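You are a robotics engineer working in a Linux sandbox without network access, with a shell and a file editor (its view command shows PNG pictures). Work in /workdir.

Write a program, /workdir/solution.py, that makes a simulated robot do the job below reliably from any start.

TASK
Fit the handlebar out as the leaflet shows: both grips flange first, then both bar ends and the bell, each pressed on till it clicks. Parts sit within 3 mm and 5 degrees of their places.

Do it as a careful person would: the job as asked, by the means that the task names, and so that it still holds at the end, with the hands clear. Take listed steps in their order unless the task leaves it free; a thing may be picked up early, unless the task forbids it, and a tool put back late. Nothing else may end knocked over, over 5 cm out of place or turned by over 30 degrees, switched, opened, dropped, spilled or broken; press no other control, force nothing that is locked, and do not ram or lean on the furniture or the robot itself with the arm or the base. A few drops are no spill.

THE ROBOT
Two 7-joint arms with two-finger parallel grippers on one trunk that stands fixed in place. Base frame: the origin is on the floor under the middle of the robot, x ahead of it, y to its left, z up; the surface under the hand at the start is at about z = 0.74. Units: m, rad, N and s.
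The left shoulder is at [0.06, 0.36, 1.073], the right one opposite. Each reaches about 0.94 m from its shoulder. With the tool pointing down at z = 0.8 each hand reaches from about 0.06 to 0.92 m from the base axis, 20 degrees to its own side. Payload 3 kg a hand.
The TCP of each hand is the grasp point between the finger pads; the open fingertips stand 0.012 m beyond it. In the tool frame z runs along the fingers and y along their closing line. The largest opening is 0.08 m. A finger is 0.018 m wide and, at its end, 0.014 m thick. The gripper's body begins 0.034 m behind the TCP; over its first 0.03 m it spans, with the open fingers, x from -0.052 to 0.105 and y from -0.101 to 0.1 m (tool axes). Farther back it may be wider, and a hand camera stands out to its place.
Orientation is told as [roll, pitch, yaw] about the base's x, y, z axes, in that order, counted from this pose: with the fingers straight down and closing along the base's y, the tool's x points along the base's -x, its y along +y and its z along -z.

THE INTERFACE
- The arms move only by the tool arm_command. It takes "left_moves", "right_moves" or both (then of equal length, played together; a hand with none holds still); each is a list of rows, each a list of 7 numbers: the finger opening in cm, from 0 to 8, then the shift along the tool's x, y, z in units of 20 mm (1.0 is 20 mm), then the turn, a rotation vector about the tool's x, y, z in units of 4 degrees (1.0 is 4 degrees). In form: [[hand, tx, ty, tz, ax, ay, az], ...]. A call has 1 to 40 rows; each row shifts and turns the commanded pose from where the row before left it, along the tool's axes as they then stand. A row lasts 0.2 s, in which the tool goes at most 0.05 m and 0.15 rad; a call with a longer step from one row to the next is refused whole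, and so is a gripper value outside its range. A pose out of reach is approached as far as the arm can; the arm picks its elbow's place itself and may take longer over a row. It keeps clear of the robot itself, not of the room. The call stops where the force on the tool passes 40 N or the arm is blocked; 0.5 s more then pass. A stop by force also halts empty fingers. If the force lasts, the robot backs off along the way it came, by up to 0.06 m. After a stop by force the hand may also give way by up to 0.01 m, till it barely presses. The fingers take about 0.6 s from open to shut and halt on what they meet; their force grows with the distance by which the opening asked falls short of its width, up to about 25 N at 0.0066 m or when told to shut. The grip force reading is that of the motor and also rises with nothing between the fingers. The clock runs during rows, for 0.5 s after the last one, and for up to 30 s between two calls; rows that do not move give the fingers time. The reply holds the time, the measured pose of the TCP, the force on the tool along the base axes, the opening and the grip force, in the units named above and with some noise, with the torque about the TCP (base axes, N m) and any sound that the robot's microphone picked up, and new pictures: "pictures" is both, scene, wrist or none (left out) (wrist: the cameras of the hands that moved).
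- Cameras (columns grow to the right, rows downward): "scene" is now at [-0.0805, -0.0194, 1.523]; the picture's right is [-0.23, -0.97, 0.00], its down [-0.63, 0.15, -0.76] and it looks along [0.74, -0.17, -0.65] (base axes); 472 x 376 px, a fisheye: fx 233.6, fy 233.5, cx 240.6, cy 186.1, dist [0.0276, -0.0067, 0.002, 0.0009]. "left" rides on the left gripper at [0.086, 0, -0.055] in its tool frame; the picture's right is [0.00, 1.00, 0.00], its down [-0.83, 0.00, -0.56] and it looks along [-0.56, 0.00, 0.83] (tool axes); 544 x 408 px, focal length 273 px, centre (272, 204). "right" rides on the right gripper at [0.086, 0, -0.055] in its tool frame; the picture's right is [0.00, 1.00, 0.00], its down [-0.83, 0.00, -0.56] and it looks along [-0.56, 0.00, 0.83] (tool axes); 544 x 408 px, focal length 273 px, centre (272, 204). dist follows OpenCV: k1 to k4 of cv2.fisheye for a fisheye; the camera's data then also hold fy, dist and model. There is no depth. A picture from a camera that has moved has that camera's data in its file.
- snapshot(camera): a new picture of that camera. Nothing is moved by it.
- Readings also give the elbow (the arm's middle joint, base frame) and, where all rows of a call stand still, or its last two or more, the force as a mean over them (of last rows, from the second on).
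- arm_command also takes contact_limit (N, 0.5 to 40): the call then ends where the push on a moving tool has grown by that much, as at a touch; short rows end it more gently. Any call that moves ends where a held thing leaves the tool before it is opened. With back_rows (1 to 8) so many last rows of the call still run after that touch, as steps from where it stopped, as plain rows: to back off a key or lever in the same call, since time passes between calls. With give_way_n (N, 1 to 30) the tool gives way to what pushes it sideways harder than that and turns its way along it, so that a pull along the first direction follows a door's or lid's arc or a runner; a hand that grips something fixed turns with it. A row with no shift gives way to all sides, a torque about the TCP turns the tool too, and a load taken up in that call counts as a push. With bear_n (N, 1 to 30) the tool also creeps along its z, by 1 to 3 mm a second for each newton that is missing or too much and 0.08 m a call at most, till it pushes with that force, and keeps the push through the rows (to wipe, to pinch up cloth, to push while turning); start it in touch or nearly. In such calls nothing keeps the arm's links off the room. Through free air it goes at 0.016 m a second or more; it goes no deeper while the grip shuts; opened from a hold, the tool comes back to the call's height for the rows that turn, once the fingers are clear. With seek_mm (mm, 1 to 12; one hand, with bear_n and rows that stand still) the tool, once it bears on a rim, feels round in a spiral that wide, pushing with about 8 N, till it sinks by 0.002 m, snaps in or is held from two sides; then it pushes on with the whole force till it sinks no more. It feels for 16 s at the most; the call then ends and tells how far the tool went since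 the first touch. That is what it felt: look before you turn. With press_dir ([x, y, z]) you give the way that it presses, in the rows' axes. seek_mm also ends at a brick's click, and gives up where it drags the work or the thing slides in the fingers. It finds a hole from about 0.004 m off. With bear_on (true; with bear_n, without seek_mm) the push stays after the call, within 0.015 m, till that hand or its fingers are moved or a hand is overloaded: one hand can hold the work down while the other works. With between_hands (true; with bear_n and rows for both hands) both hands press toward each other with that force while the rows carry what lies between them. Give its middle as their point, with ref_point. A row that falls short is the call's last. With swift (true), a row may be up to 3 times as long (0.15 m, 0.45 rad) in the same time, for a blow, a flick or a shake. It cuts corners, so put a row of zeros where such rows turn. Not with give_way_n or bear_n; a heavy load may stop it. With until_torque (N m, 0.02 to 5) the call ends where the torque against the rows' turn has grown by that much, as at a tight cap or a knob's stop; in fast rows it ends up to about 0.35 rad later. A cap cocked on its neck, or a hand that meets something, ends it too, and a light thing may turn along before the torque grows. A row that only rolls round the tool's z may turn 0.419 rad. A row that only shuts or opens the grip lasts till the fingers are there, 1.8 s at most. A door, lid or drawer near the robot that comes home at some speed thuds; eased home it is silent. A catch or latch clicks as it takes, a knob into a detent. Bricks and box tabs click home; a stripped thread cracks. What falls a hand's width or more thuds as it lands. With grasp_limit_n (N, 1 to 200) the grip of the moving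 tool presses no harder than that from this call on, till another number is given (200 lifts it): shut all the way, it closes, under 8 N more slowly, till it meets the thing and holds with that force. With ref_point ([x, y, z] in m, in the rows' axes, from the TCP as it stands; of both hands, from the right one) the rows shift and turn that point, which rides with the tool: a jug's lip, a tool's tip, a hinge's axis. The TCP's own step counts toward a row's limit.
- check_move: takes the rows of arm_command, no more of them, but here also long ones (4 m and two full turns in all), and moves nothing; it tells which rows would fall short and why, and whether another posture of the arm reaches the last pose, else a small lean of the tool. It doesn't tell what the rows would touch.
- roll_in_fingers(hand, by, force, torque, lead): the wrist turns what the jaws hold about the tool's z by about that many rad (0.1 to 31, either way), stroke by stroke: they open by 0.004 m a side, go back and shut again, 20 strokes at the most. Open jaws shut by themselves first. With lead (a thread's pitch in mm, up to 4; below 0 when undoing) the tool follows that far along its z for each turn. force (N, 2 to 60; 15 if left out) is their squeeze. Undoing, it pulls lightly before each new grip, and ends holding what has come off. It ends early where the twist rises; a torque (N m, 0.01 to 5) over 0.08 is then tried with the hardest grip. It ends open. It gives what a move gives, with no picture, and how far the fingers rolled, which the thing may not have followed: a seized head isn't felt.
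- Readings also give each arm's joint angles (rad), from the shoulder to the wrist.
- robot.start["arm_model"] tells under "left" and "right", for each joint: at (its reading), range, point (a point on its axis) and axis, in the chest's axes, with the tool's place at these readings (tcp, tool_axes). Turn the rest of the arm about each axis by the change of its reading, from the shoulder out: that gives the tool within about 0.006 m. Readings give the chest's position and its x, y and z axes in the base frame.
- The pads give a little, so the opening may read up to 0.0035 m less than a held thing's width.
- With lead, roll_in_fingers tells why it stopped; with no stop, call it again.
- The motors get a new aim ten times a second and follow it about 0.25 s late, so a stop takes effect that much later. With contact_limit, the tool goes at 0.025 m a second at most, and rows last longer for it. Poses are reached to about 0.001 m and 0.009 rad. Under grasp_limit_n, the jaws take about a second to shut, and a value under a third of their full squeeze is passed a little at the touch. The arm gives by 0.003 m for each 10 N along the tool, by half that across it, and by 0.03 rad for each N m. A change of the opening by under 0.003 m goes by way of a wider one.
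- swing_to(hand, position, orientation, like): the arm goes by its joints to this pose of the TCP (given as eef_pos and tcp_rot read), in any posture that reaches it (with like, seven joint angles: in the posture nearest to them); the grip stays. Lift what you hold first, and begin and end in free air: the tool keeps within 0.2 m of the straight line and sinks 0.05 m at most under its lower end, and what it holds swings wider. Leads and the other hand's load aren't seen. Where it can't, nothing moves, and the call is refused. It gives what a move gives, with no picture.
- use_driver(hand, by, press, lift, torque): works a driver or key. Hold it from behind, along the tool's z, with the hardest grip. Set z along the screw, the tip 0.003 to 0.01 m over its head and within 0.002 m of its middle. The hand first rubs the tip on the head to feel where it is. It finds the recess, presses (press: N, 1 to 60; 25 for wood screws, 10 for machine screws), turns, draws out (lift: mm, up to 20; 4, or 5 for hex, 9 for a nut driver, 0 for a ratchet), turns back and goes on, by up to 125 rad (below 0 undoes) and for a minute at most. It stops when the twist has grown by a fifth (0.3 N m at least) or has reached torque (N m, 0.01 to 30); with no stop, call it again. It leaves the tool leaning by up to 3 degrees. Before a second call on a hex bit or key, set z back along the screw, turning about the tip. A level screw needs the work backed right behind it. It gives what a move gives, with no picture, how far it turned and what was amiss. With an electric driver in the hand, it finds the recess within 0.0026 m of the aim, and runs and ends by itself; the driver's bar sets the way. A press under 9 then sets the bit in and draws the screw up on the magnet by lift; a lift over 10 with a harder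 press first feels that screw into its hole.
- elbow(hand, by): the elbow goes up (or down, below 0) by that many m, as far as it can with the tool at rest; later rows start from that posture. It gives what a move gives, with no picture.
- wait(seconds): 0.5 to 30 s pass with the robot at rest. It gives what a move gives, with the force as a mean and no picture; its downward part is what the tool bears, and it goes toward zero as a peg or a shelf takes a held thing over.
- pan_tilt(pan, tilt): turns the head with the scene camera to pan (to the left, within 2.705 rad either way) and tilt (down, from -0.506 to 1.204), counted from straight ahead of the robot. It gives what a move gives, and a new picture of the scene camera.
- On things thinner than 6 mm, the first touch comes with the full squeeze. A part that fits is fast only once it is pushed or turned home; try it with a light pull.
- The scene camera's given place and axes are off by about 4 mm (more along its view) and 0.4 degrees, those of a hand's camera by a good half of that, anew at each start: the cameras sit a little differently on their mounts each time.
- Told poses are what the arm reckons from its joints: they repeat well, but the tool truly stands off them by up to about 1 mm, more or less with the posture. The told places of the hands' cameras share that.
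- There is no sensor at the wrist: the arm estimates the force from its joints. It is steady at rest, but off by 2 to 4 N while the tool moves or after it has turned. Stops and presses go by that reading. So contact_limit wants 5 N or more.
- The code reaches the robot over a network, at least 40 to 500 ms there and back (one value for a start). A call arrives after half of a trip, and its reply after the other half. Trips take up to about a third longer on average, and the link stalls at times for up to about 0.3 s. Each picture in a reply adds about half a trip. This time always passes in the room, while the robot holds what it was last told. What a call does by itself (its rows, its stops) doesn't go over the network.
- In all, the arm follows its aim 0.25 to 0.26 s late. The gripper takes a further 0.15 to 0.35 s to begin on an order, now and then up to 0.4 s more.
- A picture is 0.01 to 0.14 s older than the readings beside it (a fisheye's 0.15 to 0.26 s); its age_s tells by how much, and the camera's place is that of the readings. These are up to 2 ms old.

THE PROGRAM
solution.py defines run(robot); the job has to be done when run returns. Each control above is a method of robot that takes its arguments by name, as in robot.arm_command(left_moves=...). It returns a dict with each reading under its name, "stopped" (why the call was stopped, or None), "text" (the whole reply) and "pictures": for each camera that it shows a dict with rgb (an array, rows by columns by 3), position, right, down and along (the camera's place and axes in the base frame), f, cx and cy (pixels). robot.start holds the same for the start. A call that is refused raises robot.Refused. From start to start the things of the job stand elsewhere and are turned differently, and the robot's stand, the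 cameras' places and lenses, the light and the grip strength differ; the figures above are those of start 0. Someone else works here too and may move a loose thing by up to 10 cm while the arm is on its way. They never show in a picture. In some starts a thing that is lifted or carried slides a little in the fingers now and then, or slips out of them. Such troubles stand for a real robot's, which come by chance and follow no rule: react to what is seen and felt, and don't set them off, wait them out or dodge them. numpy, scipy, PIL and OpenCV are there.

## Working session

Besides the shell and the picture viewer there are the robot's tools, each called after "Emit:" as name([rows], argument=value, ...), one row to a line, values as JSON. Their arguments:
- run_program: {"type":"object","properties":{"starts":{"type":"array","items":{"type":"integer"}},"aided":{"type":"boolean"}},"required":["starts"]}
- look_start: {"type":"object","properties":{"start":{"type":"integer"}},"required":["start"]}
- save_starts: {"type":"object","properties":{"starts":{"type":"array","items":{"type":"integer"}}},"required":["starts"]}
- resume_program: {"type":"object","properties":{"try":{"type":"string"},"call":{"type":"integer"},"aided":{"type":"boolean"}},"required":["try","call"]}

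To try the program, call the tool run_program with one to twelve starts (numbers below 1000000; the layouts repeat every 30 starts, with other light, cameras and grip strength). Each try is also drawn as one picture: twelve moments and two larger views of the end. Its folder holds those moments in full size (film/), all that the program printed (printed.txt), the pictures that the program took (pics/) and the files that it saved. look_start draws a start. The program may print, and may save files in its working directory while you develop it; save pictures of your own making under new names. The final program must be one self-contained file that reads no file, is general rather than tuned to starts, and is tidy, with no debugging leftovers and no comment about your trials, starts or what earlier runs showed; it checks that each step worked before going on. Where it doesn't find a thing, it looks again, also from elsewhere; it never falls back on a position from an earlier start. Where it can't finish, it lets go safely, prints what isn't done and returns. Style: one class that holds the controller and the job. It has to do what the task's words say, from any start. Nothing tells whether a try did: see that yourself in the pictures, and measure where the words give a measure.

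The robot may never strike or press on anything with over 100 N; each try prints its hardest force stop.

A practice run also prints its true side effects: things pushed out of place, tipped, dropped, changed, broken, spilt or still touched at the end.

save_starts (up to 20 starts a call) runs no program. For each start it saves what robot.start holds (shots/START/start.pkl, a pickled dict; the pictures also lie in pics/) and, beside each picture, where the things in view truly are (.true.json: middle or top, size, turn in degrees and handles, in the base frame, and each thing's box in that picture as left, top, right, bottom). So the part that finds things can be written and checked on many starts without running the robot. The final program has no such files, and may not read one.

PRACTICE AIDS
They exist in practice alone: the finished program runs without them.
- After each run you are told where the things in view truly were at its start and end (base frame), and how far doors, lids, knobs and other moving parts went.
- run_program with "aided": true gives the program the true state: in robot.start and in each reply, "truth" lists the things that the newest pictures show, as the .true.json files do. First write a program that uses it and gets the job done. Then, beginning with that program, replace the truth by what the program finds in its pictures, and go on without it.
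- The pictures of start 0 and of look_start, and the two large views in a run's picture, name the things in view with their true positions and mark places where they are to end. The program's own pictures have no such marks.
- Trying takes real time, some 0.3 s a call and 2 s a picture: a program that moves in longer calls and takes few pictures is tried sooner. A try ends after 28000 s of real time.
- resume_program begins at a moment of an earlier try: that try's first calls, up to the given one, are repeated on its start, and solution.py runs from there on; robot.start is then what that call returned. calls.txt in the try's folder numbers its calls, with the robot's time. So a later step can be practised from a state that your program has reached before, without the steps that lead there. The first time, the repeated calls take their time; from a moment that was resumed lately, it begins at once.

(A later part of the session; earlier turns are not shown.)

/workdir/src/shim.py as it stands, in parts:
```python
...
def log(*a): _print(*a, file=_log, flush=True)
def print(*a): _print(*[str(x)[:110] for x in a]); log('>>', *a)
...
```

Emit:
run_program(starts=[1,5,10,12,13,14,15,16,17,18,19,20], aided=true)

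```text
start 1: the program ran to its end; ended at 688 s after 285 calls; force stops 0; side effects: none; picture: runs/050_start1/film.png
truly, at the start (base frame, m): orange handlebar grip middle [0.486, 0.2, 0.775], turned -73.0 degrees; black bar end middle [0.486, 0.348, 0.775], turned -90.0 degrees; orange handlebar grip middle [0.486, -0.14, 0.775], turned -106.0 degrees; black bar end middle [0.486, -0.287, 0.775], turned -90.0 degrees; brass bell middle [0.566, 0.339, 0.768], turned 174.0 degrees; silver handlebar middle [0.626, 0.03, 0.828], turned -90.0 degrees
truly, at the end (base frame, m): orange handlebar grip middle [0.625, 0.182, 0.877], turned 1.0 degrees; black bar end middle [0.627, -0.179, 0.877], turned -1.0 degrees; orange handlebar grip middle [0.626, -0.122, 0.877], turned 0.0 degrees; brass bell middle [0.626, 0.086, 0.911], turned -179.0 degrees; grease pot middle [0.726, -0.505, 0.762], turned -100.0 degrees; white axle bolt pack middle [0.546, 0.7, 0.751], turned -86.0 degrees
left grip: the grip has slipped out of the fingers
left grip: the grip does not lie where it did
right grip: the grip has slipped out of the fingers
left bar end: the bar end has slipped out of the fingers
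right bar end: the bar end has slipped out of the fingers
bell: the bell has slipped out of the fingers
bell: the bell has slipped out of the fingers
All five parts are on.

start 5: the program ran to its end; ended at 633 s after 257 calls; force stops 0; side effects: none; picture: runs/050_start5/film.png
truly, at the start (base frame, m): orange handlebar grip middle [0.486, 0.15, 0.775], turned -74.0 degrees; black bar end middle [0.486, 0.298, 0.775], turned -90.0 degrees; orange handlebar grip middle [0.486, -0.19, 0.775], turned -105.0 degrees; black bar end middle [0.486, -0.337, 0.775], turned -90.0 degrees; brass bell middle [0.557, 0.159, 0.768], turned 25.0 degrees; silver handlebar middle [0.626, -0.02, 0.828], turned -90.0 degrees
truly, at the end (base frame, m): orange handlebar grip middle [0.625, 0.133, 0.877], turned 0.0 degrees; orange handlebar grip middle [0.625, -0.171, 0.877], turned 180.0 degrees; black bar end middle [0.625, -0.229, 0.877], turned 0.0 degrees; brass bell middle [0.625, 0.037, 0.911], turned 15.0 degrees; white axle bolt pack middle [0.546, 0.65, 0.751], turned -86.0 degrees
left grip: the grip has slipped out of the fingers
right grip: the grip has slipped out of the fingers
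left bar end: the bar end has slipped out of the fingers
right bar end: the bar end has slipped out of the fingers
bell: the bell has slipped out of the fingers
bell: the bell has slipped out of the fingers
All five parts are on.

start 10: the program ran to its end; ended at 858 s after 330 calls; force stops 0; side effects: none; picture: runs/050_start10/film.png
truly, at the start (base frame, m): orange handlebar grip middle [0.486, 0.05, 0.775], turned -80.0 degrees; black bar end middle [0.486, 0.197, 0.775], turned -90.0 degrees; orange handlebar grip middle [0.486, -0.29, 0.775], turned -100.0 degrees; black bar end middle [0.486, -0.437, 0.775], turned -90.0 degrees; brass bell middle [0.409, 0.002, 0.768], turned 121.0 degrees; silver handlebar middle [0.626, -0.12, 0.828], turned -90.0 degrees; handlebar kit board middle [0.566, -0.12, 0.766], turned -90.0 degrees
truly, at the end (base frame, m): orange handlebar grip middle [0.628, 0.032, 0.877], turned 0.0 degrees; black bar end middle [0.628, 0.091, 0.877], turned 0.0 degrees; orange handlebar grip middle [0.624, -0.272, 0.877], turned 179.0 degrees; black bar end middle [0.624, -0.331, 0.877], turned 2.0 degrees; brass bell middle [0.51, -0.112, 0.772], turned 20.0 degrees; handlebar kit board middle [0.566, -0.12, 0.766], turned -90.0 degrees; silver handlebar middle [0.626, -0.12, 0.828], turned -91.0 degrees; white axle bolt pack middle [0.546, 0.55, 0.751], turned -86.0 degrees; paste pot middle [0.726, 0.415, 0.761], turned -100.0 degrees
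left grip: the grip has slipped out of the fingers
right grip: the grip has slipped out of the fingers
left bar end: the bar end has slipped out of the fingers
right bar end: the bar end has slipped out of the fingers
bell: the bell has slipped out of the fingers
bell: the bell has slipped out of the fingers
bell: the bell has slipped out of the fingers
bell: the bell has slipped out of the fingers
bell: the left arm fell short
bell: the bell does not lie where it did
bell: the right arm fell short
bell: the right arm fell short
bell: the right arm fell short
bell: the right arm fell short
bell: the right arm fell short
bell: the right arm fell short
end: the right arm fell short
end: the right arm fell short
end: the right arm fell short
Not done: bell

start 12: the program ran to its end; ended at 641 s after 261 calls; force stops 0; side effects: none; picture: runs/050_start12/film.png
truly, at the start (base frame, m): orange handlebar grip middle [0.636, 0.25, 0.775], turned -74.0 degrees; black bar end middle [0.636, 0.398, 0.775], turned -90.0 degrees; orange handlebar grip middle [0.636, -0.09, 0.775], turned -105.0 degrees; black bar end middle [0.636, -0.237, 0.775], turned -90.0 degrees; brass bell middle [0.693, 0.319, 0.768], turned -5.0 degrees; silver handlebar middle [0.776, 0.08, 0.828], turned -90.0 degrees
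truly, at the end (base frame, m): orange handlebar grip middle [0.776, 0.232, 0.877], turned 0.0 degrees; orange handlebar grip middle [0.776, -0.071, 0.877], turned 0.0 degrees; black bar end middle [0.776, -0.129, 0.877], turned 180.0 degrees; brass bell middle [0.776, 0.137, 0.911], turned -89.0 degrees
left grip: the grip has slipped out of the fingers
right grip: the grip has slipped out of the fingers
left bar end: the bar end has slipped out of the fingers
right bar end: the bar end has slipped out of the fingers
bell: the bell does not lie where it did
bell: the bell has slipped out of the fingers
bell: the bell has slipped out of the fingers
All five parts are on.

start 13: the program ran to its end; ended at 1004 s after 382 calls; force stops 0; side effects: none; picture: runs/050_start13/film.png
truly, at the start (base frame, m): orange handlebar grip middle [0.586, 0.1, 0.775], turned -78.0 degrees; black bar end middle [0.586, 0.248, 0.775], turned -90.0 degrees; orange handlebar grip middle [0.586, -0.24, 0.775], turned -101.0 degrees; black bar end middle [0.586, -0.387, 0.775], turned -90.0 degrees; brass bell middle [0.548, 0.192, 0.768], turned -1.0 degrees; silver handlebar middle [0.726, -0.07, 0.828], turned -90.0 degrees
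truly, at the end (base frame, m): orange handlebar grip middle [0.727, 0.082, 0.877], turned 0.0 degrees; orange handlebar grip middle [0.726, -0.222, 0.877], turned 180.0 degrees; black bar end middle [0.726, -0.28, 0.877], turned 179.0 degrees; brass bell middle [0.727, -0.014, 0.911], turned -20.0 degrees; white axle bolt pack middle [0.646, 0.6, 0.751], turned -86.0 degrees
left grip: the grip has slipped out of the fingers
right grip: the grip has slipped out of the fingers
left bar end: the bar end has slipped out of the fingers
right bar end: the bar end has slipped out of the fingers
bell: the bell does not lie where it did
bell: the bell has slipped out of the fingers
bell: the bell has slipped out of the fingers
All five parts are on.

start 14: the program ran to its end; ended at 675 s after 270 calls; force stops 0; side effects: none; picture: runs/050_start14/film.png
truly, at the start (base frame, m): orange handlebar grip middle [0.536, 0.15, 0.775], turned -73.0 degrees; black bar end middle [0.536, 0.297, 0.775], turned -90.0 degrees; orange handlebar grip middle [0.536, -0.19, 0.775], turned -106.0 degrees; black bar end middle [0.536, -0.337, 0.775], turned -90.0 degrees; brass bell middle [0.621, 0.079, 0.768], turned -105.0 degrees; silver handlebar middle [0.676, -0.02, 0.828], turned -90.0 degrees; handlebar kit board middle [0.616, -0.02, 0.766], turned -90.0 degrees
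truly, at the end (base frame, m): orange handlebar grip middle [0.675, 0.132, 0.877], turned 0.0 degrees; orange handlebar grip middle [0.677, -0.172, 0.877], turned 0.0 degrees; black bar end middle [0.677, -0.23, 0.877], turned -180.0 degrees; brass bell middle [0.676, 0.036, 0.911], turned -9.0 degrees; white axle bolt pack middle [0.596, 0.65, 0.751], turned -86.0 degrees
left grip: the grip has slipped out of the fingers
right grip: the grip has slipped out of the fingers
left bar end: the bar end has slipped out of the fingers
right bar end: the bar end has slipped out of the fingers
bell: the bell has slipped out of the fingers
bell: the bell has slipped out of the fingers
bell: the bell does not lie where it did
All five parts are on.

start 15: the program ran to its end; ended at 602 s after 257 calls; force stops 0; side effects: none; picture: runs/050_start15/film.png
truly, at the start (base frame, m): orange handlebar grip middle [0.586, 0.05, 0.775], turned -74.0 degrees; black bar end middle [0.586, 0.198, 0.775], turned -90.0 degrees; orange handlebar grip middle [0.586, -0.29, 0.775], turned -106.0 degrees; black bar end middle [0.586, -0.437, 0.775], turned -90.0 degrees; brass bell middle [0.663, 0.059, 0.768], turned 13.0 degrees; silver handlebar middle [0.726, -0.12, 0.828], turned -90.0 degrees; handlebar kit board middle [0.666, -0.12, 0.766], turned -90.0 degrees
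truly, at the end (base frame, m): orange handlebar grip middle [0.725, 0.032, 0.877], turned 1.0 degrees; orange handlebar grip middle [0.727, -0.272, 0.877], turned 0.0 degrees; black bar end middle [0.727, -0.329, 0.877], turned 178.0 degrees; brass bell middle [0.725, -0.064, 0.911], turned 86.0 degrees; white axle bolt pack middle [0.646, 0.55, 0.751], turned -86.0 degrees
left grip: the grip has slipped out of the fingers
right grip: the grip has slipped out of the fingers
left bar end: the bar end has slipped out of the fingers
right bar end: the bar end has slipped out of the fingers
bell: the bell has slipped out of the fingers
bell: the bell has slipped out of the fingers
All five parts are on.

start 16: the program ran to its end; ended at 610 s after 247 calls; force stops 0; side effects: none; picture: runs/050_start16/film.png
truly, at the start (base frame, m): orange handlebar grip middle [0.586, 0.1, 0.775], turned -74.0 degrees; black bar end middle [0.586, 0.247, 0.775], turned -90.0 degrees; orange handlebar grip middle [0.586, -0.24, 0.775], turned -105.0 degrees; black bar end middle [0.586, -0.387, 0.775], turned -90.0 degrees; brass bell middle [0.655, 0.153, 0.768], turned -175.0 degrees; silver handlebar middle [0.726, -0.07, 0.828], turned -90.0 degrees
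truly, at the end (base frame, m): orange handlebar grip middle [0.725, 0.082, 0.877], turned -180.0 degrees; orange handlebar grip middle [0.727, -0.222, 0.877], turned 1.0 degrees; black bar end middle [0.728, -0.28, 0.877], turned 179.0 degrees; brass bell middle [0.726, -0.014, 0.911], turned 125.0 degrees; white axle bolt pack middle [0.646, 0.6, 0.751], turned -86.0 degrees
left grip: the grip has slipped out of the fingers
right grip: the grip has slipped out of the fingers
left bar end: the bar end has slipped out of the fingers
right bar end: the bar end has slipped out of the fingers
bell: the bell has slipped out of the fingers
bell: the bell has slipped out of the fingers
All five parts are on.

start 17: the program ran to its end; ended at 752 s after 324 calls; force stops 0; side effects: none; picture: runs/050_start17/film.png
truly, at the start (base frame, m): orange handlebar grip middle [0.636, 0.15, 0.775], turned -75.0 degrees; black bar end middle [0.636, 0.297, 0.775], turned -90.0 degrees; orange handlebar grip middle [0.636, -0.19, 0.775], turned -105.0 degrees; black bar end middle [0.636, -0.337, 0.775], turned -90.0 degrees; brass bell middle [0.69, 0.028, 0.768], turned 156.0 degrees; silver handlebar middle [0.776, -0.02, 0.828], turned -90.0 degrees
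truly, at the end (base frame, m): orange handlebar grip middle [0.776, 0.136, 0.877], turned 0.0 degrees; orange handlebar grip middle [0.777, -0.168, 0.877], turned -180.0 degrees; black bar end middle [0.777, -0.228, 0.877], turned 168.0 degrees; brass bell middle [0.777, 0.04, 0.911], turned 96.0 degrees
left grip: the grip has slipped out of the fingers
right grip: the grip has slipped out of the fingers
left bar end: the bar end has slipped out of the fingers
right bar end: the bar end has slipped out of the fingers
bell: the bell has slipped out of the fingers
bell: the bell has slipped out of the fingers
All five parts are on.

start 18: the program ran to its end; ended at 651 s after 260 calls; force stops 0; side effects: none; picture: runs/050_start18/film.png
truly, at the start (base frame, m): orange handlebar grip middle [0.636, 0.05, 0.775], turned -76.0 degrees; black bar end middle [0.636, 0.198, 0.775], turned -90.0 degrees; orange handlebar grip middle [0.636, -0.29, 0.775], turned -104.0 degrees; black bar end middle [0.636, -0.437, 0.775], turned -90.0 degrees; brass bell middle [0.665, -0.077, 0.768], turned 75.0 degrees; silver handlebar middle [0.776, -0.12, 0.828], turned -90.0 degrees
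truly, at the end (base frame, m): orange handlebar grip middle [0.772, 0.032, 0.877], turned -180.0 degrees; orange handlebar grip middle [0.774, -0.272, 0.877], turned -180.0 degrees; black bar end middle [0.775, -0.33, 0.877], turned 0.0 degrees; brass bell middle [0.773, -0.064, 0.911], turned 128.0 degrees; white axle bolt pack middle [0.696, 0.55, 0.751], turned -86.0 degrees
left grip: the grip has slipped out of the fingers
right grip: the grip has slipped out of the fingers
left bar end: the bar end has slipped out of the fingers
right bar end: the bar end has slipped out of the fingers
bell: the bell has slipped out of the fingers
bell: the bell has slipped out of the fingers
bell: the bell does not lie where it did
All five parts are on.

start 19: the program ran to its end; ended at 669 s after 261 calls; force stops 0; side effects: none; picture: runs/050_start19/film.png
truly, at the start (base frame, m): orange handlebar grip middle [0.586, 0.05, 0.775], turned -75.0 degrees; black bar end middle [0.586, 0.197, 0.775], turned -90.0 degrees; orange handlebar grip middle [0.586, -0.29, 0.775], turned -105.0 degrees; black bar end middle [0.586, -0.437, 0.775], turned -90.0 degrees; brass bell middle [0.646, -0.101, 0.768], turned 147.0 degrees; silver handlebar middle [0.726, -0.12, 0.828], turned -90.0 degrees
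truly, at the end (base frame, m): orange handlebar grip middle [0.726, 0.032, 0.877], turned 0.0 degrees; orange handlebar grip middle [0.726, -0.272, 0.877], turned 180.0 degrees; black bar end middle [0.726, -0.33, 0.877], turned 6.0 degrees; brass bell middle [0.726, -0.064, 0.911], turned -160.0 degrees; white axle bolt pack middle [0.646, 0.55, 0.751], turned -86.0 degrees
left grip: the grip has slipped out of the fingers
right grip: the grip has slipped out of the fingers
left bar end: the bar end has slipped out of the fingers
right bar end: the bar end has slipped out of the fingers
bell: the bell has slipped out of the fingers
bell: the bell has slipped out of the fingers
All five parts are on.

start 20: the program ran to its end; ended at 692 s after 276 calls; force stops 0; side effects: none; picture: runs/050_start20/film.png
truly, at the start (base frame, m): orange handlebar grip middle [0.586, 0.2, 0.775], turned -76.0 degrees; black bar end middle [0.586, 0.347, 0.775], turned -90.0 degrees; orange handlebar grip middle [0.586, -0.14, 0.775], turned -104.0 degrees; black bar end middle [0.586, -0.287, 0.775], turned -90.0 degrees; brass bell middle [0.61, 0.09, 0.768], turned -20.0 degrees; silver handlebar middle [0.726, 0.03, 0.828], turned -90.0 degrees; handlebar kit board middle [0.666, 0.03, 0.766], turned -90.0 degrees
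truly, at the end (base frame, m): orange handlebar grip middle [0.725, 0.182, 0.877], turned 0.0 degrees; orange handlebar grip middle [0.727, -0.122, 0.877], turned -180.0 degrees; black bar end middle [0.728, -0.179, 0.877], turned 179.0 degrees; brass bell middle [0.726, 0.086, 0.911], turned -37.0 degrees
left grip: the grip has slipped out of the fingers
right grip: the grip has slipped out of the fingers
left bar end: the bar end has slipped out of the fingers
right bar end: the bar end has slipped out of the fingers
bell: the bell has slipped out of the fingers
bell: the bell has slipped out of the fingers
All five parts are on.
```

```bash
cd /workdir; f=runs/050_start10/log.txt; n=$(grep -n "left arm fell short" $f | head -1 | cut -d: -f1); sed -n "$((n-14)),$((n+16))p" $f | cut -c1-250; echo ...; n=$(grep -n "right arm fell short" $f | head -1 | cut -d: -f1); sed -n "$((n-14)),$((n+10))p" $f | cut -c1-330
```

```text
#274 t694 l n5 L10 [512.7  -3.6 795.7] [  0.3 -41.3 -40.3] F [-1.4, -1.7, -1.9] g37.4  
#275 t695 l n1 pic [512.8  -3.7 795.8] [  0.3 -41.2 -40.3] F [-1.5, -1.3, -1.4] g37.4  
  = see_held (0.0s) [-8.1 -0.2  3. ] t140.1 y-179.3 s0.70 world [518.8  -9.  798.9] t1.4 y167.9 T bell [520.  -9. 783.] t180
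  = lay_tool (0.2s) [ 484.1 -117.9  788.3] t112.5 y-0.9 part [ 483.8 -117.7  779.7] t107.4 y178.6
  = carrying_way (1.9s) 
  carry 4 corners 40 rows [-121  123   80] [-141  123   80] [-141  123   73] [-142    2   66]
#277 t706 l n40 [ 484.3 -118.7  817.9] [  0.7  67.7 179.8] F [-3.5, 2.8, -0.3] g37.4  
#278 t707 l n1 pic [ 484.3 -118.8  817.8] [  0.6  67.7 179.9] F [-3.1, 2.0, -0.4] g37.4  
#279 t712 l n16 L6 [ 483.8 -118.7  787.3] [  0.6  67.7 179.9] F [0.8, -3.3, 1.4] g37.4  
  = lay_down (2.2s) 
#280 t712 l n1 [ 483.6 -120.   787.2] [  0.6  67.7 179.9] F [0.4, -2.1, 0.5] g37.4  
#281 t714 l n4 [ 483.5 -120.   787.1] [  0.7  67.7 179.9] F [0.7, -1.8, 0.2] g57.4  
#282 t716 l n4 [ 446.4 -118.6  802.3] [  0.7  67.7 179.9] F [2.0, -1.8, 1.0] g57.4  
#283 t722 l n40 [ 405.4 -117.7  966.6] [   0.4   40.1 -107.3] F [1.8, -2.0, 1.3] g57.4  ['left hand out of reach, approached as far as the arm can: row 24 (row 24: the arm would meet the other arm; short by 0.004 m and 0.105 rad)']
  !! find: the left arm fell short
>> bell: the left arm fell short
#284 t723 l n2 [ 406.2 -116.9 1026.4] [   0.4   40.  -107.3] F [3.3, -0.8, 0.9] g57.4  
#285 t726 l n0 [ 400.2  399.9 1052.3] [ 0.1 -0.2  0.2] F [3.7, -4.3, 0.3] g57.4  
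#286 t731 l n19 pic [ 481.4 -119.3  957.5] [ 0.   0.1 -0.3] F [1.9, -2.7, 0.4] g57.4  
  = sightings (1.2s) bell: [ 534.  -123.   786.4] t0.7 y69.2 s0.83; [ 534.1 -123.   786.4] t0.2 y58.1 s0.84 T bell [ 536. -123.  768.] t180
  = find (1.2s) [ 534.1 -123.   786.4] t0.2 y58.1 s0.84
#287 t748 l n18 [ 398.7  400.8 1052. ] [-0.2  0.  -0.3] F [3.3, -4.7, 0.4] g57.4  
  = plan (11.6s) right held [-7.3  0.   1.3] t140.0 y180.0 cost 105.84 grasp [ 529.1 -127.2  782.7] t140.2 y39.9 yaw 40 RELAY
#289 t754 r n19 pic [ 506.9 -144.5  817.3] [  0.  -40.   39.7] F [1.2, 2.0, -2.4] g79.4  
  !! approach: the bell does not lie where it did
>> bell: the bell does not lie where it did
#290 t759 r n18 [ 398.3 -398.3 1052.2] [ 0.1  0.  -0.2] F [1.7, 1.9, -0.3] g79.4  
#291 t763 l n15 pic [783.3 356.6 955.2] [ 0.   0.1 -0.2] F [1.0, -3.5, -0.2] g57.4  
  = sightings (0.0s) bell:  T bell [ 536. -123.  768.] t180
#292 t767 l n16 pic [ 472.4   80.4 1081.6] [ 0.   0.  -0.2] F [1.9, -2.1, 0.5] g57.4  
#293 t770 l n11 [ 399.1  401.4 1051.4] [-0.1  0.1 -0.3] F [1.0, -3.7, 1.6] g57.4  
...
  = take (12.8s) [-9.1 -0.3 -2.7] t144.8 y-179.8
#306 t818 r n5 L10 [ 523.  -135.3  793. ] [  0.3 -35.7  46.4] F [0.0, -1.3, 0.9] g37.8  
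#307 t819 r n1 pic [ 522.8 -135.1  792.8] [  0.3 -35.7  46.4] F [0.7, -1.0, 1.5] g37.8  
  = see_held (0.4s) [-10.6   0.1  -1.8] t145.2 y179.9 s0.61 world [ 528.  -129.6  800.5] t0.9 y-123.2 T bell [ 528. -131.  784.] t180
  = lay_tool (0.2s) [ 489.1 -117.8  788.3] t112.5 y-0.9 part [ 483.3 -117.8  779.2] t102.3 y179.2
  = carrying_way (1.4s) 
  carry 4 corners 39 rows [-109  -23   72] [-141  -23   72] [-141  -23   69] [-137    2   66]
#309 t830 r n40 pic [ 488.7 -115.6  817.9] [ -0.2  67.4 178.6] F [0.3, -1.8, -0.9] g37.8  
#310 t834 r n16 L6 [ 488.2 -115.8  787.7] [ -0.2  67.4 178.6] F [-0.3, 1.9, -0.6] g31.8  
  = lay_down (2.0s) 
#311 t835 r n1 [ 487.3 -114.   787.3] [ -0.1  67.4 178.6] F [-0.6, 0.6, -0.6] g31.8  
#312 t837 r n4 [ 487.3 -114.   787.3] [ -0.1  67.4 178.6] F [-0.8, 0.8, -0.7] g51.8  
#313 t839 r n4 [ 450.9 -113.8  802.1] [ -0.1  67.4 178.6] F [0.7, 1.8, -0.9] g51.8  
#314 t841 r n40 [ 358.1 -110.9  885.2] [  0.   67.3 178.7] F [0.1, 2.3, -0.8] g51.8  ["right hand out of reach, approached as far as the arm can: row 6 (row 6: the arm would meet the robot's body; short by 0.009 m and 0.0 rad)"]
  !! find: the right arm fell short
>> bell: the right arm fell short
#315 t842 r n5 [ 340.8 -110.9  892.4] [ -0.1  67.3 178.8] F [0.3, 1.3, -1.0] g51.8  ["right hand out of reach, approached as far as the arm can: row 1 (row 1: the arm would meet the robot's body; short by 0.01 m and 0.0 rad)"]
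#316 t844 r n39 [ 340.8 -110.8  892.4] [  0.   67.4 178.7] F [-0.1, 1.5, -0.5] g51.8  ["right hand out of reach, approached as far as the arm can: row 1 (row 1: the arm would meet the robot's body; short by 0.027 m and 0.0 rad)"]
  !! find: the right arm fell short
>> bell: the right arm fell short
#317 t844 r n5 [ 340.8 -110.8  892.4] [ -0.1  67.4 178.7] F [-0.1, 1.6, -0.2] g51.8  ["right hand out of reach, approached as far as the arm can: row 1 (row 1: the arm would meet the robot's body; short by 0.027 m and 0.0 rad)"]
#318 t846 r n39 [ 340.8 -110.8  892.4] [ -0.1  67.4 178.7] F [-0.2, 1.4, -0.3] g51.8  ["right hand out of reach, approached as far as the arm can: row 1 (row 1: the arm would meet the robot's body; short by 0.027 m and 0.0 rad)"]
  !! find: the right arm fell short
>> bell: the right arm fell short
#319 t847 r n5 [ 340.8 -110.8  892.4] [ -0.1  67.4 178.7] F [-0.2, 1.5, -0.3] g51.8  ["right hand out of reach, approached as far as the arm can: row 1 (row 1: the arm would meet the robot's body; short by 0.027 m and 0.0 rad)"]
```

```bash
cd /workdir; grep -hE "= (press|inspect) " runs/050_start17/log.txt | cut -c1-200; grep -c "fast=False" runs/050_*/log.txt | tr '\n' ' '; grep -E "NEAR -|NEAR [01]" runs/050_*/log.txt | cut -c10-100
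```

```text
  = press (0.0s) left grip stays=True fast=True clicked=True grip=36.8
  = inspect (2.0s) left grip done=True [776.4 134.1 874.7] t88.9 y-90.1 s0.61 off [-2.2 -0.2  1. ] t0.6 y-9.5 T grip [776. 133. 875.] t91 | grip [ 636. -190.  775.] t90
  = press (0.0s) right grip stays=True fast=True clicked=True grip=36.6
  = inspect (2.3s) right grip done=False [ 776.1 -171.6  876.9] t90.3 y90.1 s0.86 off [ 2.  -0.3 -2.5] t0.8 y175.9 T grip [776. 132. 877.] t90 | grip [ 776. -172.  877.] t90
  = press (0.0s) right grip stays=False fast=False clicked=False grip=36.9
  = press (0.0s) right grip stays=True fast=True clicked=True grip=36.6
  = inspect (2.3s) right grip done=True [ 776.1 -171.9  876.5] t90.1 y90.1 s0.80 off [-0.7 -0.3  0.6] t0.2 y50.2 T grip [776. 132. 877.] t90 | grip [ 776. -172.  877.] t90
  = press (0.0s) left bar end stays=True fast=True clicked=True grip=36.9
  = inspect (3.1s) left bar end done=True [776.4 191.8 876.7] t89.1 y-90.2 s0.55 off [-0.1 -0.1  1.9] t0.7 y0.1 T end [777. 190. 877.] t91 | end [ 636. -337.  776.] t89
  = press (0.0s) right bar end stays=True fast=True clicked=True grip=36.4
  = inspect (2.8s) right bar end done=False [ 776.  -231.   877.9] t89.7 y89.2 s0.51 off [-0.1 -0.2  3.5] t1.1 y70.8 T end [775. 190. 877.] t91 | end [ 776. -230.  877.] t90
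  = press (0.0s) right bar end stays=True fast=True clicked=False grip=37.0
  = inspect (2.6s) right bar end done=True [ 778.  -230.7  876.7] t89.7 y89.5 s0.83 off [-0.1 -0.2 -1.6] t1.1 y79.1 T end [775. 194. 877.] t90 | end [ 778. -228.  877.] t90
  = press (0.0s) bell stays=True fast=True clicked=True grip=37.3
  = inspect (4.0s) bell done=True [776.6  40.5 894.2] t179.6 y-155.1 s0.66 off [-0.2  0.4  0. ] t0.3 y-157.2 T bell [777.  40. 911.] t0
runs/050_start1/log.txt:0 runs/050_start10/log.txt:0 runs/050_start12/log.txt:0 runs/050_start13/log.txt:1 runs/050_start14/log.txt:0 runs/050_start15/log.txt:0 runs/050_start16/log.txt:0 runs/050_start17/log.txt:1 runs/050_start18/log.txt:0 runs/050_start19/log.txt:0 runs/050_start20/log.txt:0 runs/050_start5/log.txt:0 start1/log.txt:  NEAR 1.6 at 0/45 carry line_up
start10/log.txt:  NEAR 1.2 at 1/3 let_go free_hands
start12/log.txt:  NEAR -0.9 at 0/24 carry line_up
start13/log.txt:  NEAR -1.4 at 2/26 carry line_up
start14/log.txt:  NEAR -1.8 at 50/54 travel look_from
start14/log.txt:  NEAR -10.1 at 2/38 carry lay_down
start17/log.txt:  NEAR 1.1 at 2/23 carry line_up
```

```bash
cd /workdir; grep -hE "= (see_bar|find_bar)" runs/050_start17/log.txt | cut -c1-120 | head -24; f=runs/050_start14/log.txt; n=$(grep -n "NEAR -10.1" $f | cut -d: -f1); sed -n "$((n-16)),$((n+4))p" $f | grep -vE "sightings" | cut -c1-220; python - <<'E'
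import re,glob,numpy as np
o=[]
for f in glob.glob('/workdir/runs/0[345]*_*/log.txt'):
    L=open(f).read().split('\n'); ck=False
    for l in L:
        if '= press' in l: ck='clicked=True' in l
        m=re.search(r'= inspect \S+ (.*) done=(\w+) .* off \[(.*?)\] t([\d.]+)',l)
        if m and ck: o.append((np.linalg.norm([float(x) for x in m[3].split()]),float(m[4]),m[1],f.split('/')[-2])); ck=False
d=np.array([x[:2] for x in o]); print(len(d),np.percentile(d,[50,90,99,100],axis=0).T); print(sorted(o)[-6:])
E
```

```text
  = find_bar (0.9s) [777.  -20.4 876.7] [-0.5  0.  -0.4] s0.84
  = see_bar (1.6s) [775.5 -20.3 877.6] [-0.3  0.2 -0.2] s0.69 T handlebar [776. -20. 828.] t0
  = see_bar (1.5s) [775.6 -20.4 877.6] [-0.3  0.3 -0.2] s0.68 T handlebar [776. -20. 828.] t0
  = see_bar (1.3s) [775.8 -16.5 878.3] [-0.5  0.3 -0.2] s0.66 T handlebar [776. -19. 829.] t1
  = see_bar (1.5s) [775.9 -18.2 877.4] [-0.7  0.1  0.1] s0.79 T handlebar [776. -19. 829.] t1
  = see_bar (1.5s) [776.1 -18.  877.5] [-0.7  0.3  0.1] s0.76 T handlebar [776. -19. 829.] t1
  = see_bar (1.5s) [776.1 -17.5 876.3] [0.5 0.1 0.1] s0.83 T handlebar [776. -20. 828.] t0
  = see_bar (1.5s) [775.7 -18.  877.5] [-0.9 -0.   0.2] s0.80 T handlebar [776. -19. 829.] t1
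  = see_bar (1.5s) [775.7 -20.8 876.8] [-0.2  0.3  0.2] s0.79 T handlebar [776. -20. 828.] t0
  = see_bar (2.2s) [775.8 -19.5 878. ] [-0.2  0.1 -0.1] s0.72 T handlebar [776. -20. 828.] t0
  = see_bar (2.5s) [775.7 -20.3 877.7] [-0.2  0.4 -0.1] s0.64 T handlebar [776. -20. 828.] t0
  = see_bar (2.4s) [775.5 -19.5 877.5] [-0.2  0.2 -0.2] s0.84 T handlebar [776. -20. 828.] t0
  = see_bar (2.3s) [775.5 -19.7 877.2] [0. 0. 0.] s0.87 T handlebar [776. -20. 828.] t0
  = see_bar (2.4s) [775.7 -21.  877.1] [ 0.   0.3 -0.1] s0.81 T handlebar [776. -20. 828.] t0
  = see_bar (2.2s) [775.2 -21.3 877.9] [-0.   0.   0.3] s0.80 T handlebar [776. -20. 828.] t0
  = see_bar (2.0s) [776.1 -15.8 877. ] [0.1 0.2 0.6] s0.88 T handlebar [777. -16. 828.] t0
  = see_bar (3.6s) [776.5 -16.4 877. ] [-0.1 -0.1  0.3] s0.67 T handlebar [777. -16. 828.] t0
  = see_bar (3.5s) [776.6 -16.2 877. ] [-0.2 -0.   0.2] s0.74 T handlebar [777. -16. 828.] t0
  = see_bar (3.4s) [776.6 -16.  876.5] [-0.2  0.1  0.3] s0.69 T handlebar [777. -16. 828.] t0
  = see_bar (3.3s) [776.5 -15.6 876.7] [-0.2  0.1  0.3] s0.73 T handlebar [777. -16. 828.] t0
  = see_bar (3.5s) [776.7 -15.3 876.6] [-0.3  0.1 -0. ] s0.78 T handlebar [777. -16. 828.] t0
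  NEAR -1.8 at 50/54 travel look_from
#214 t522 r n32 pic [597.1  86.9 794. ] [  0.2  50.7 118.5] F [-0.2, -1.8, -2.7] g80.0  
  = approach (3.3s) [622.7  41.  771.3] t88.6 y-61.0 s0.79
#215 t525 r n3 [601.3  78.5 786.9] [ -0.2  51.3 118.7] F [-1.6, -2.6, -2.6] g51.9  
#216 t527 r n8 L8 [613.5  56.6 766.8] [ -0.2  51.3 118.7] F [-0.5, -0.3, 0.6] g51.9  
#217 t528 r n1 pic [613.3  56.6 766.7] [ -0.2  51.3 118.7] F [-1.0, -0.1, 1.0] g51.9  
#218 t529 r n1 [612.8  57.7 767.8] [  0.   52.7 118.9] F [3.2, -0.2, 1.4] g51.9  
#219 t530 r n1 [613.5  57.7 769.1] [  0.   52.7 118.8] F [1.4, -1.4, 1.1] g51.9  
#220 t531 r n1 [613.7  58.9 770.5] [  0.   52.7 118.8] F [1.0, -1.2, 1.2] g51.9  
#221 t533 r n4 [613.7  58.8 770.2] [  0.   52.7 118.8] F [0.2, -0.5, 0.9] g38.9  
  = take (3.5s) [14.4  0.3 13.5] t40.0 y-0.4
#222 t535 r n5 L10 [605.9  72.2 782.1] [  0.   52.7 118.8] F [-0.1, -0.5, -0.9] g38.9  
#223 t536 r n1 pic [605.9  72.1 782. ] [  0.   52.7 118.8] F [0.1, -0.4, -1.2] g38.9  
  = see_held (0.4s) [13.3 -0.5 14. ] t39.3 y-0.1 s0.60 world [615.6  55.5 784.1] t88.0 y-61.1 T bell [608.  70. 784.] t90
  = lay_tool (0.2s) [535.8 -19.3 773.1] t142.5 y-0.1 part [533.8 -19.8 753.9] t178.2 y-178.8
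  = carrying_way (1.4s) 
  NEAR -10.1 at 2/38 carry lay_down
  carry 4 corners 38 rows [-74 103  70] [-139  103   70] [-139  103   61] [-139    1   52]
  DROP
#225 t546 r n36 [535.4 -12.9 800.8] [  0.3 -31.3   7.8] F [1.0, 0.4, -2.3] g79.5  
#226 t549 r n4 [534.7 -13.6 799.9] [  0.2 -31.2   7.9] F [0.6, 1.5, -0.6] g0.0  
147 [[0.83066239 1.48053213 2.94123068 3.50713558]
 [0.5        1.44       2.154      2.5       ]]
[(np.float64(2.2315913604421396), 0.5, 'right grip', '050_start12'), (np.float64(2.2737634001804143), 0.5, 'left grip', '050_start13'), (np.float64(2.4248711305964283), 0.6, 'left grip', '050_start17'), (np.float64(2.619160170741759), 0.4, 'left grip', '050_start15'), (np.float64(3.215587038162705), 0.8, 'right grip', '050_start17'), (np.float64(3.5071355833500366), 1.1, 'right bar end', '050_start17')]
```

```bash
cd /workdir; ls; wc -l src/*; cat mk.sh; cat dev/ed.py; cat dev/sum.sh
```

```text
dev
mk.sh
pics
runs
shots
solution.py
src
start0
tmp
  803 src/job.py
   97 src/shim.py
  439 src/vision.py
 1339 total
#!/bin/sh
cd /workdir/src
if [ "$1" = clean ]; then cat vision.py job.py > ../solution.py; else cat vision.py job.py shim.py > ../solution.py; echo "DEV = dict($1)" >> ../solution.py; fi
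python -c "import ast;ast.parse(open('/workdir/solution.py').read())" && wc -l ../solution.py
class Ed:
    def __init__(s,f): s.f='/workdir/src/'+f; s.t=open(s.f).read()
    def rep(s,a,b):
        assert s.t.count(a)==1,(s.t.count(a),a); s.t=s.t.replace(a,b)
    def span(s,start,end,new):
        a=s.t.index(start); b=s.t.index(end,a); s.t=s.t[:a]+new+s.t[b:]
    def save(s): open(s.f,'w').write(s.t)
v,j=Ed('vision.py'),Ed('job.py')
#!/bin/sh
for r in /workdir/runs/$1_*; do echo "== $(basename $r)"; grep -E "^>>|stopped|thud|short|fast=False|NEAR|done=False|RELAY|none T" $r/log.txt | grep -v "n2[78] L10.*TOUCH" | cut -c1-${2:-170}; done
```

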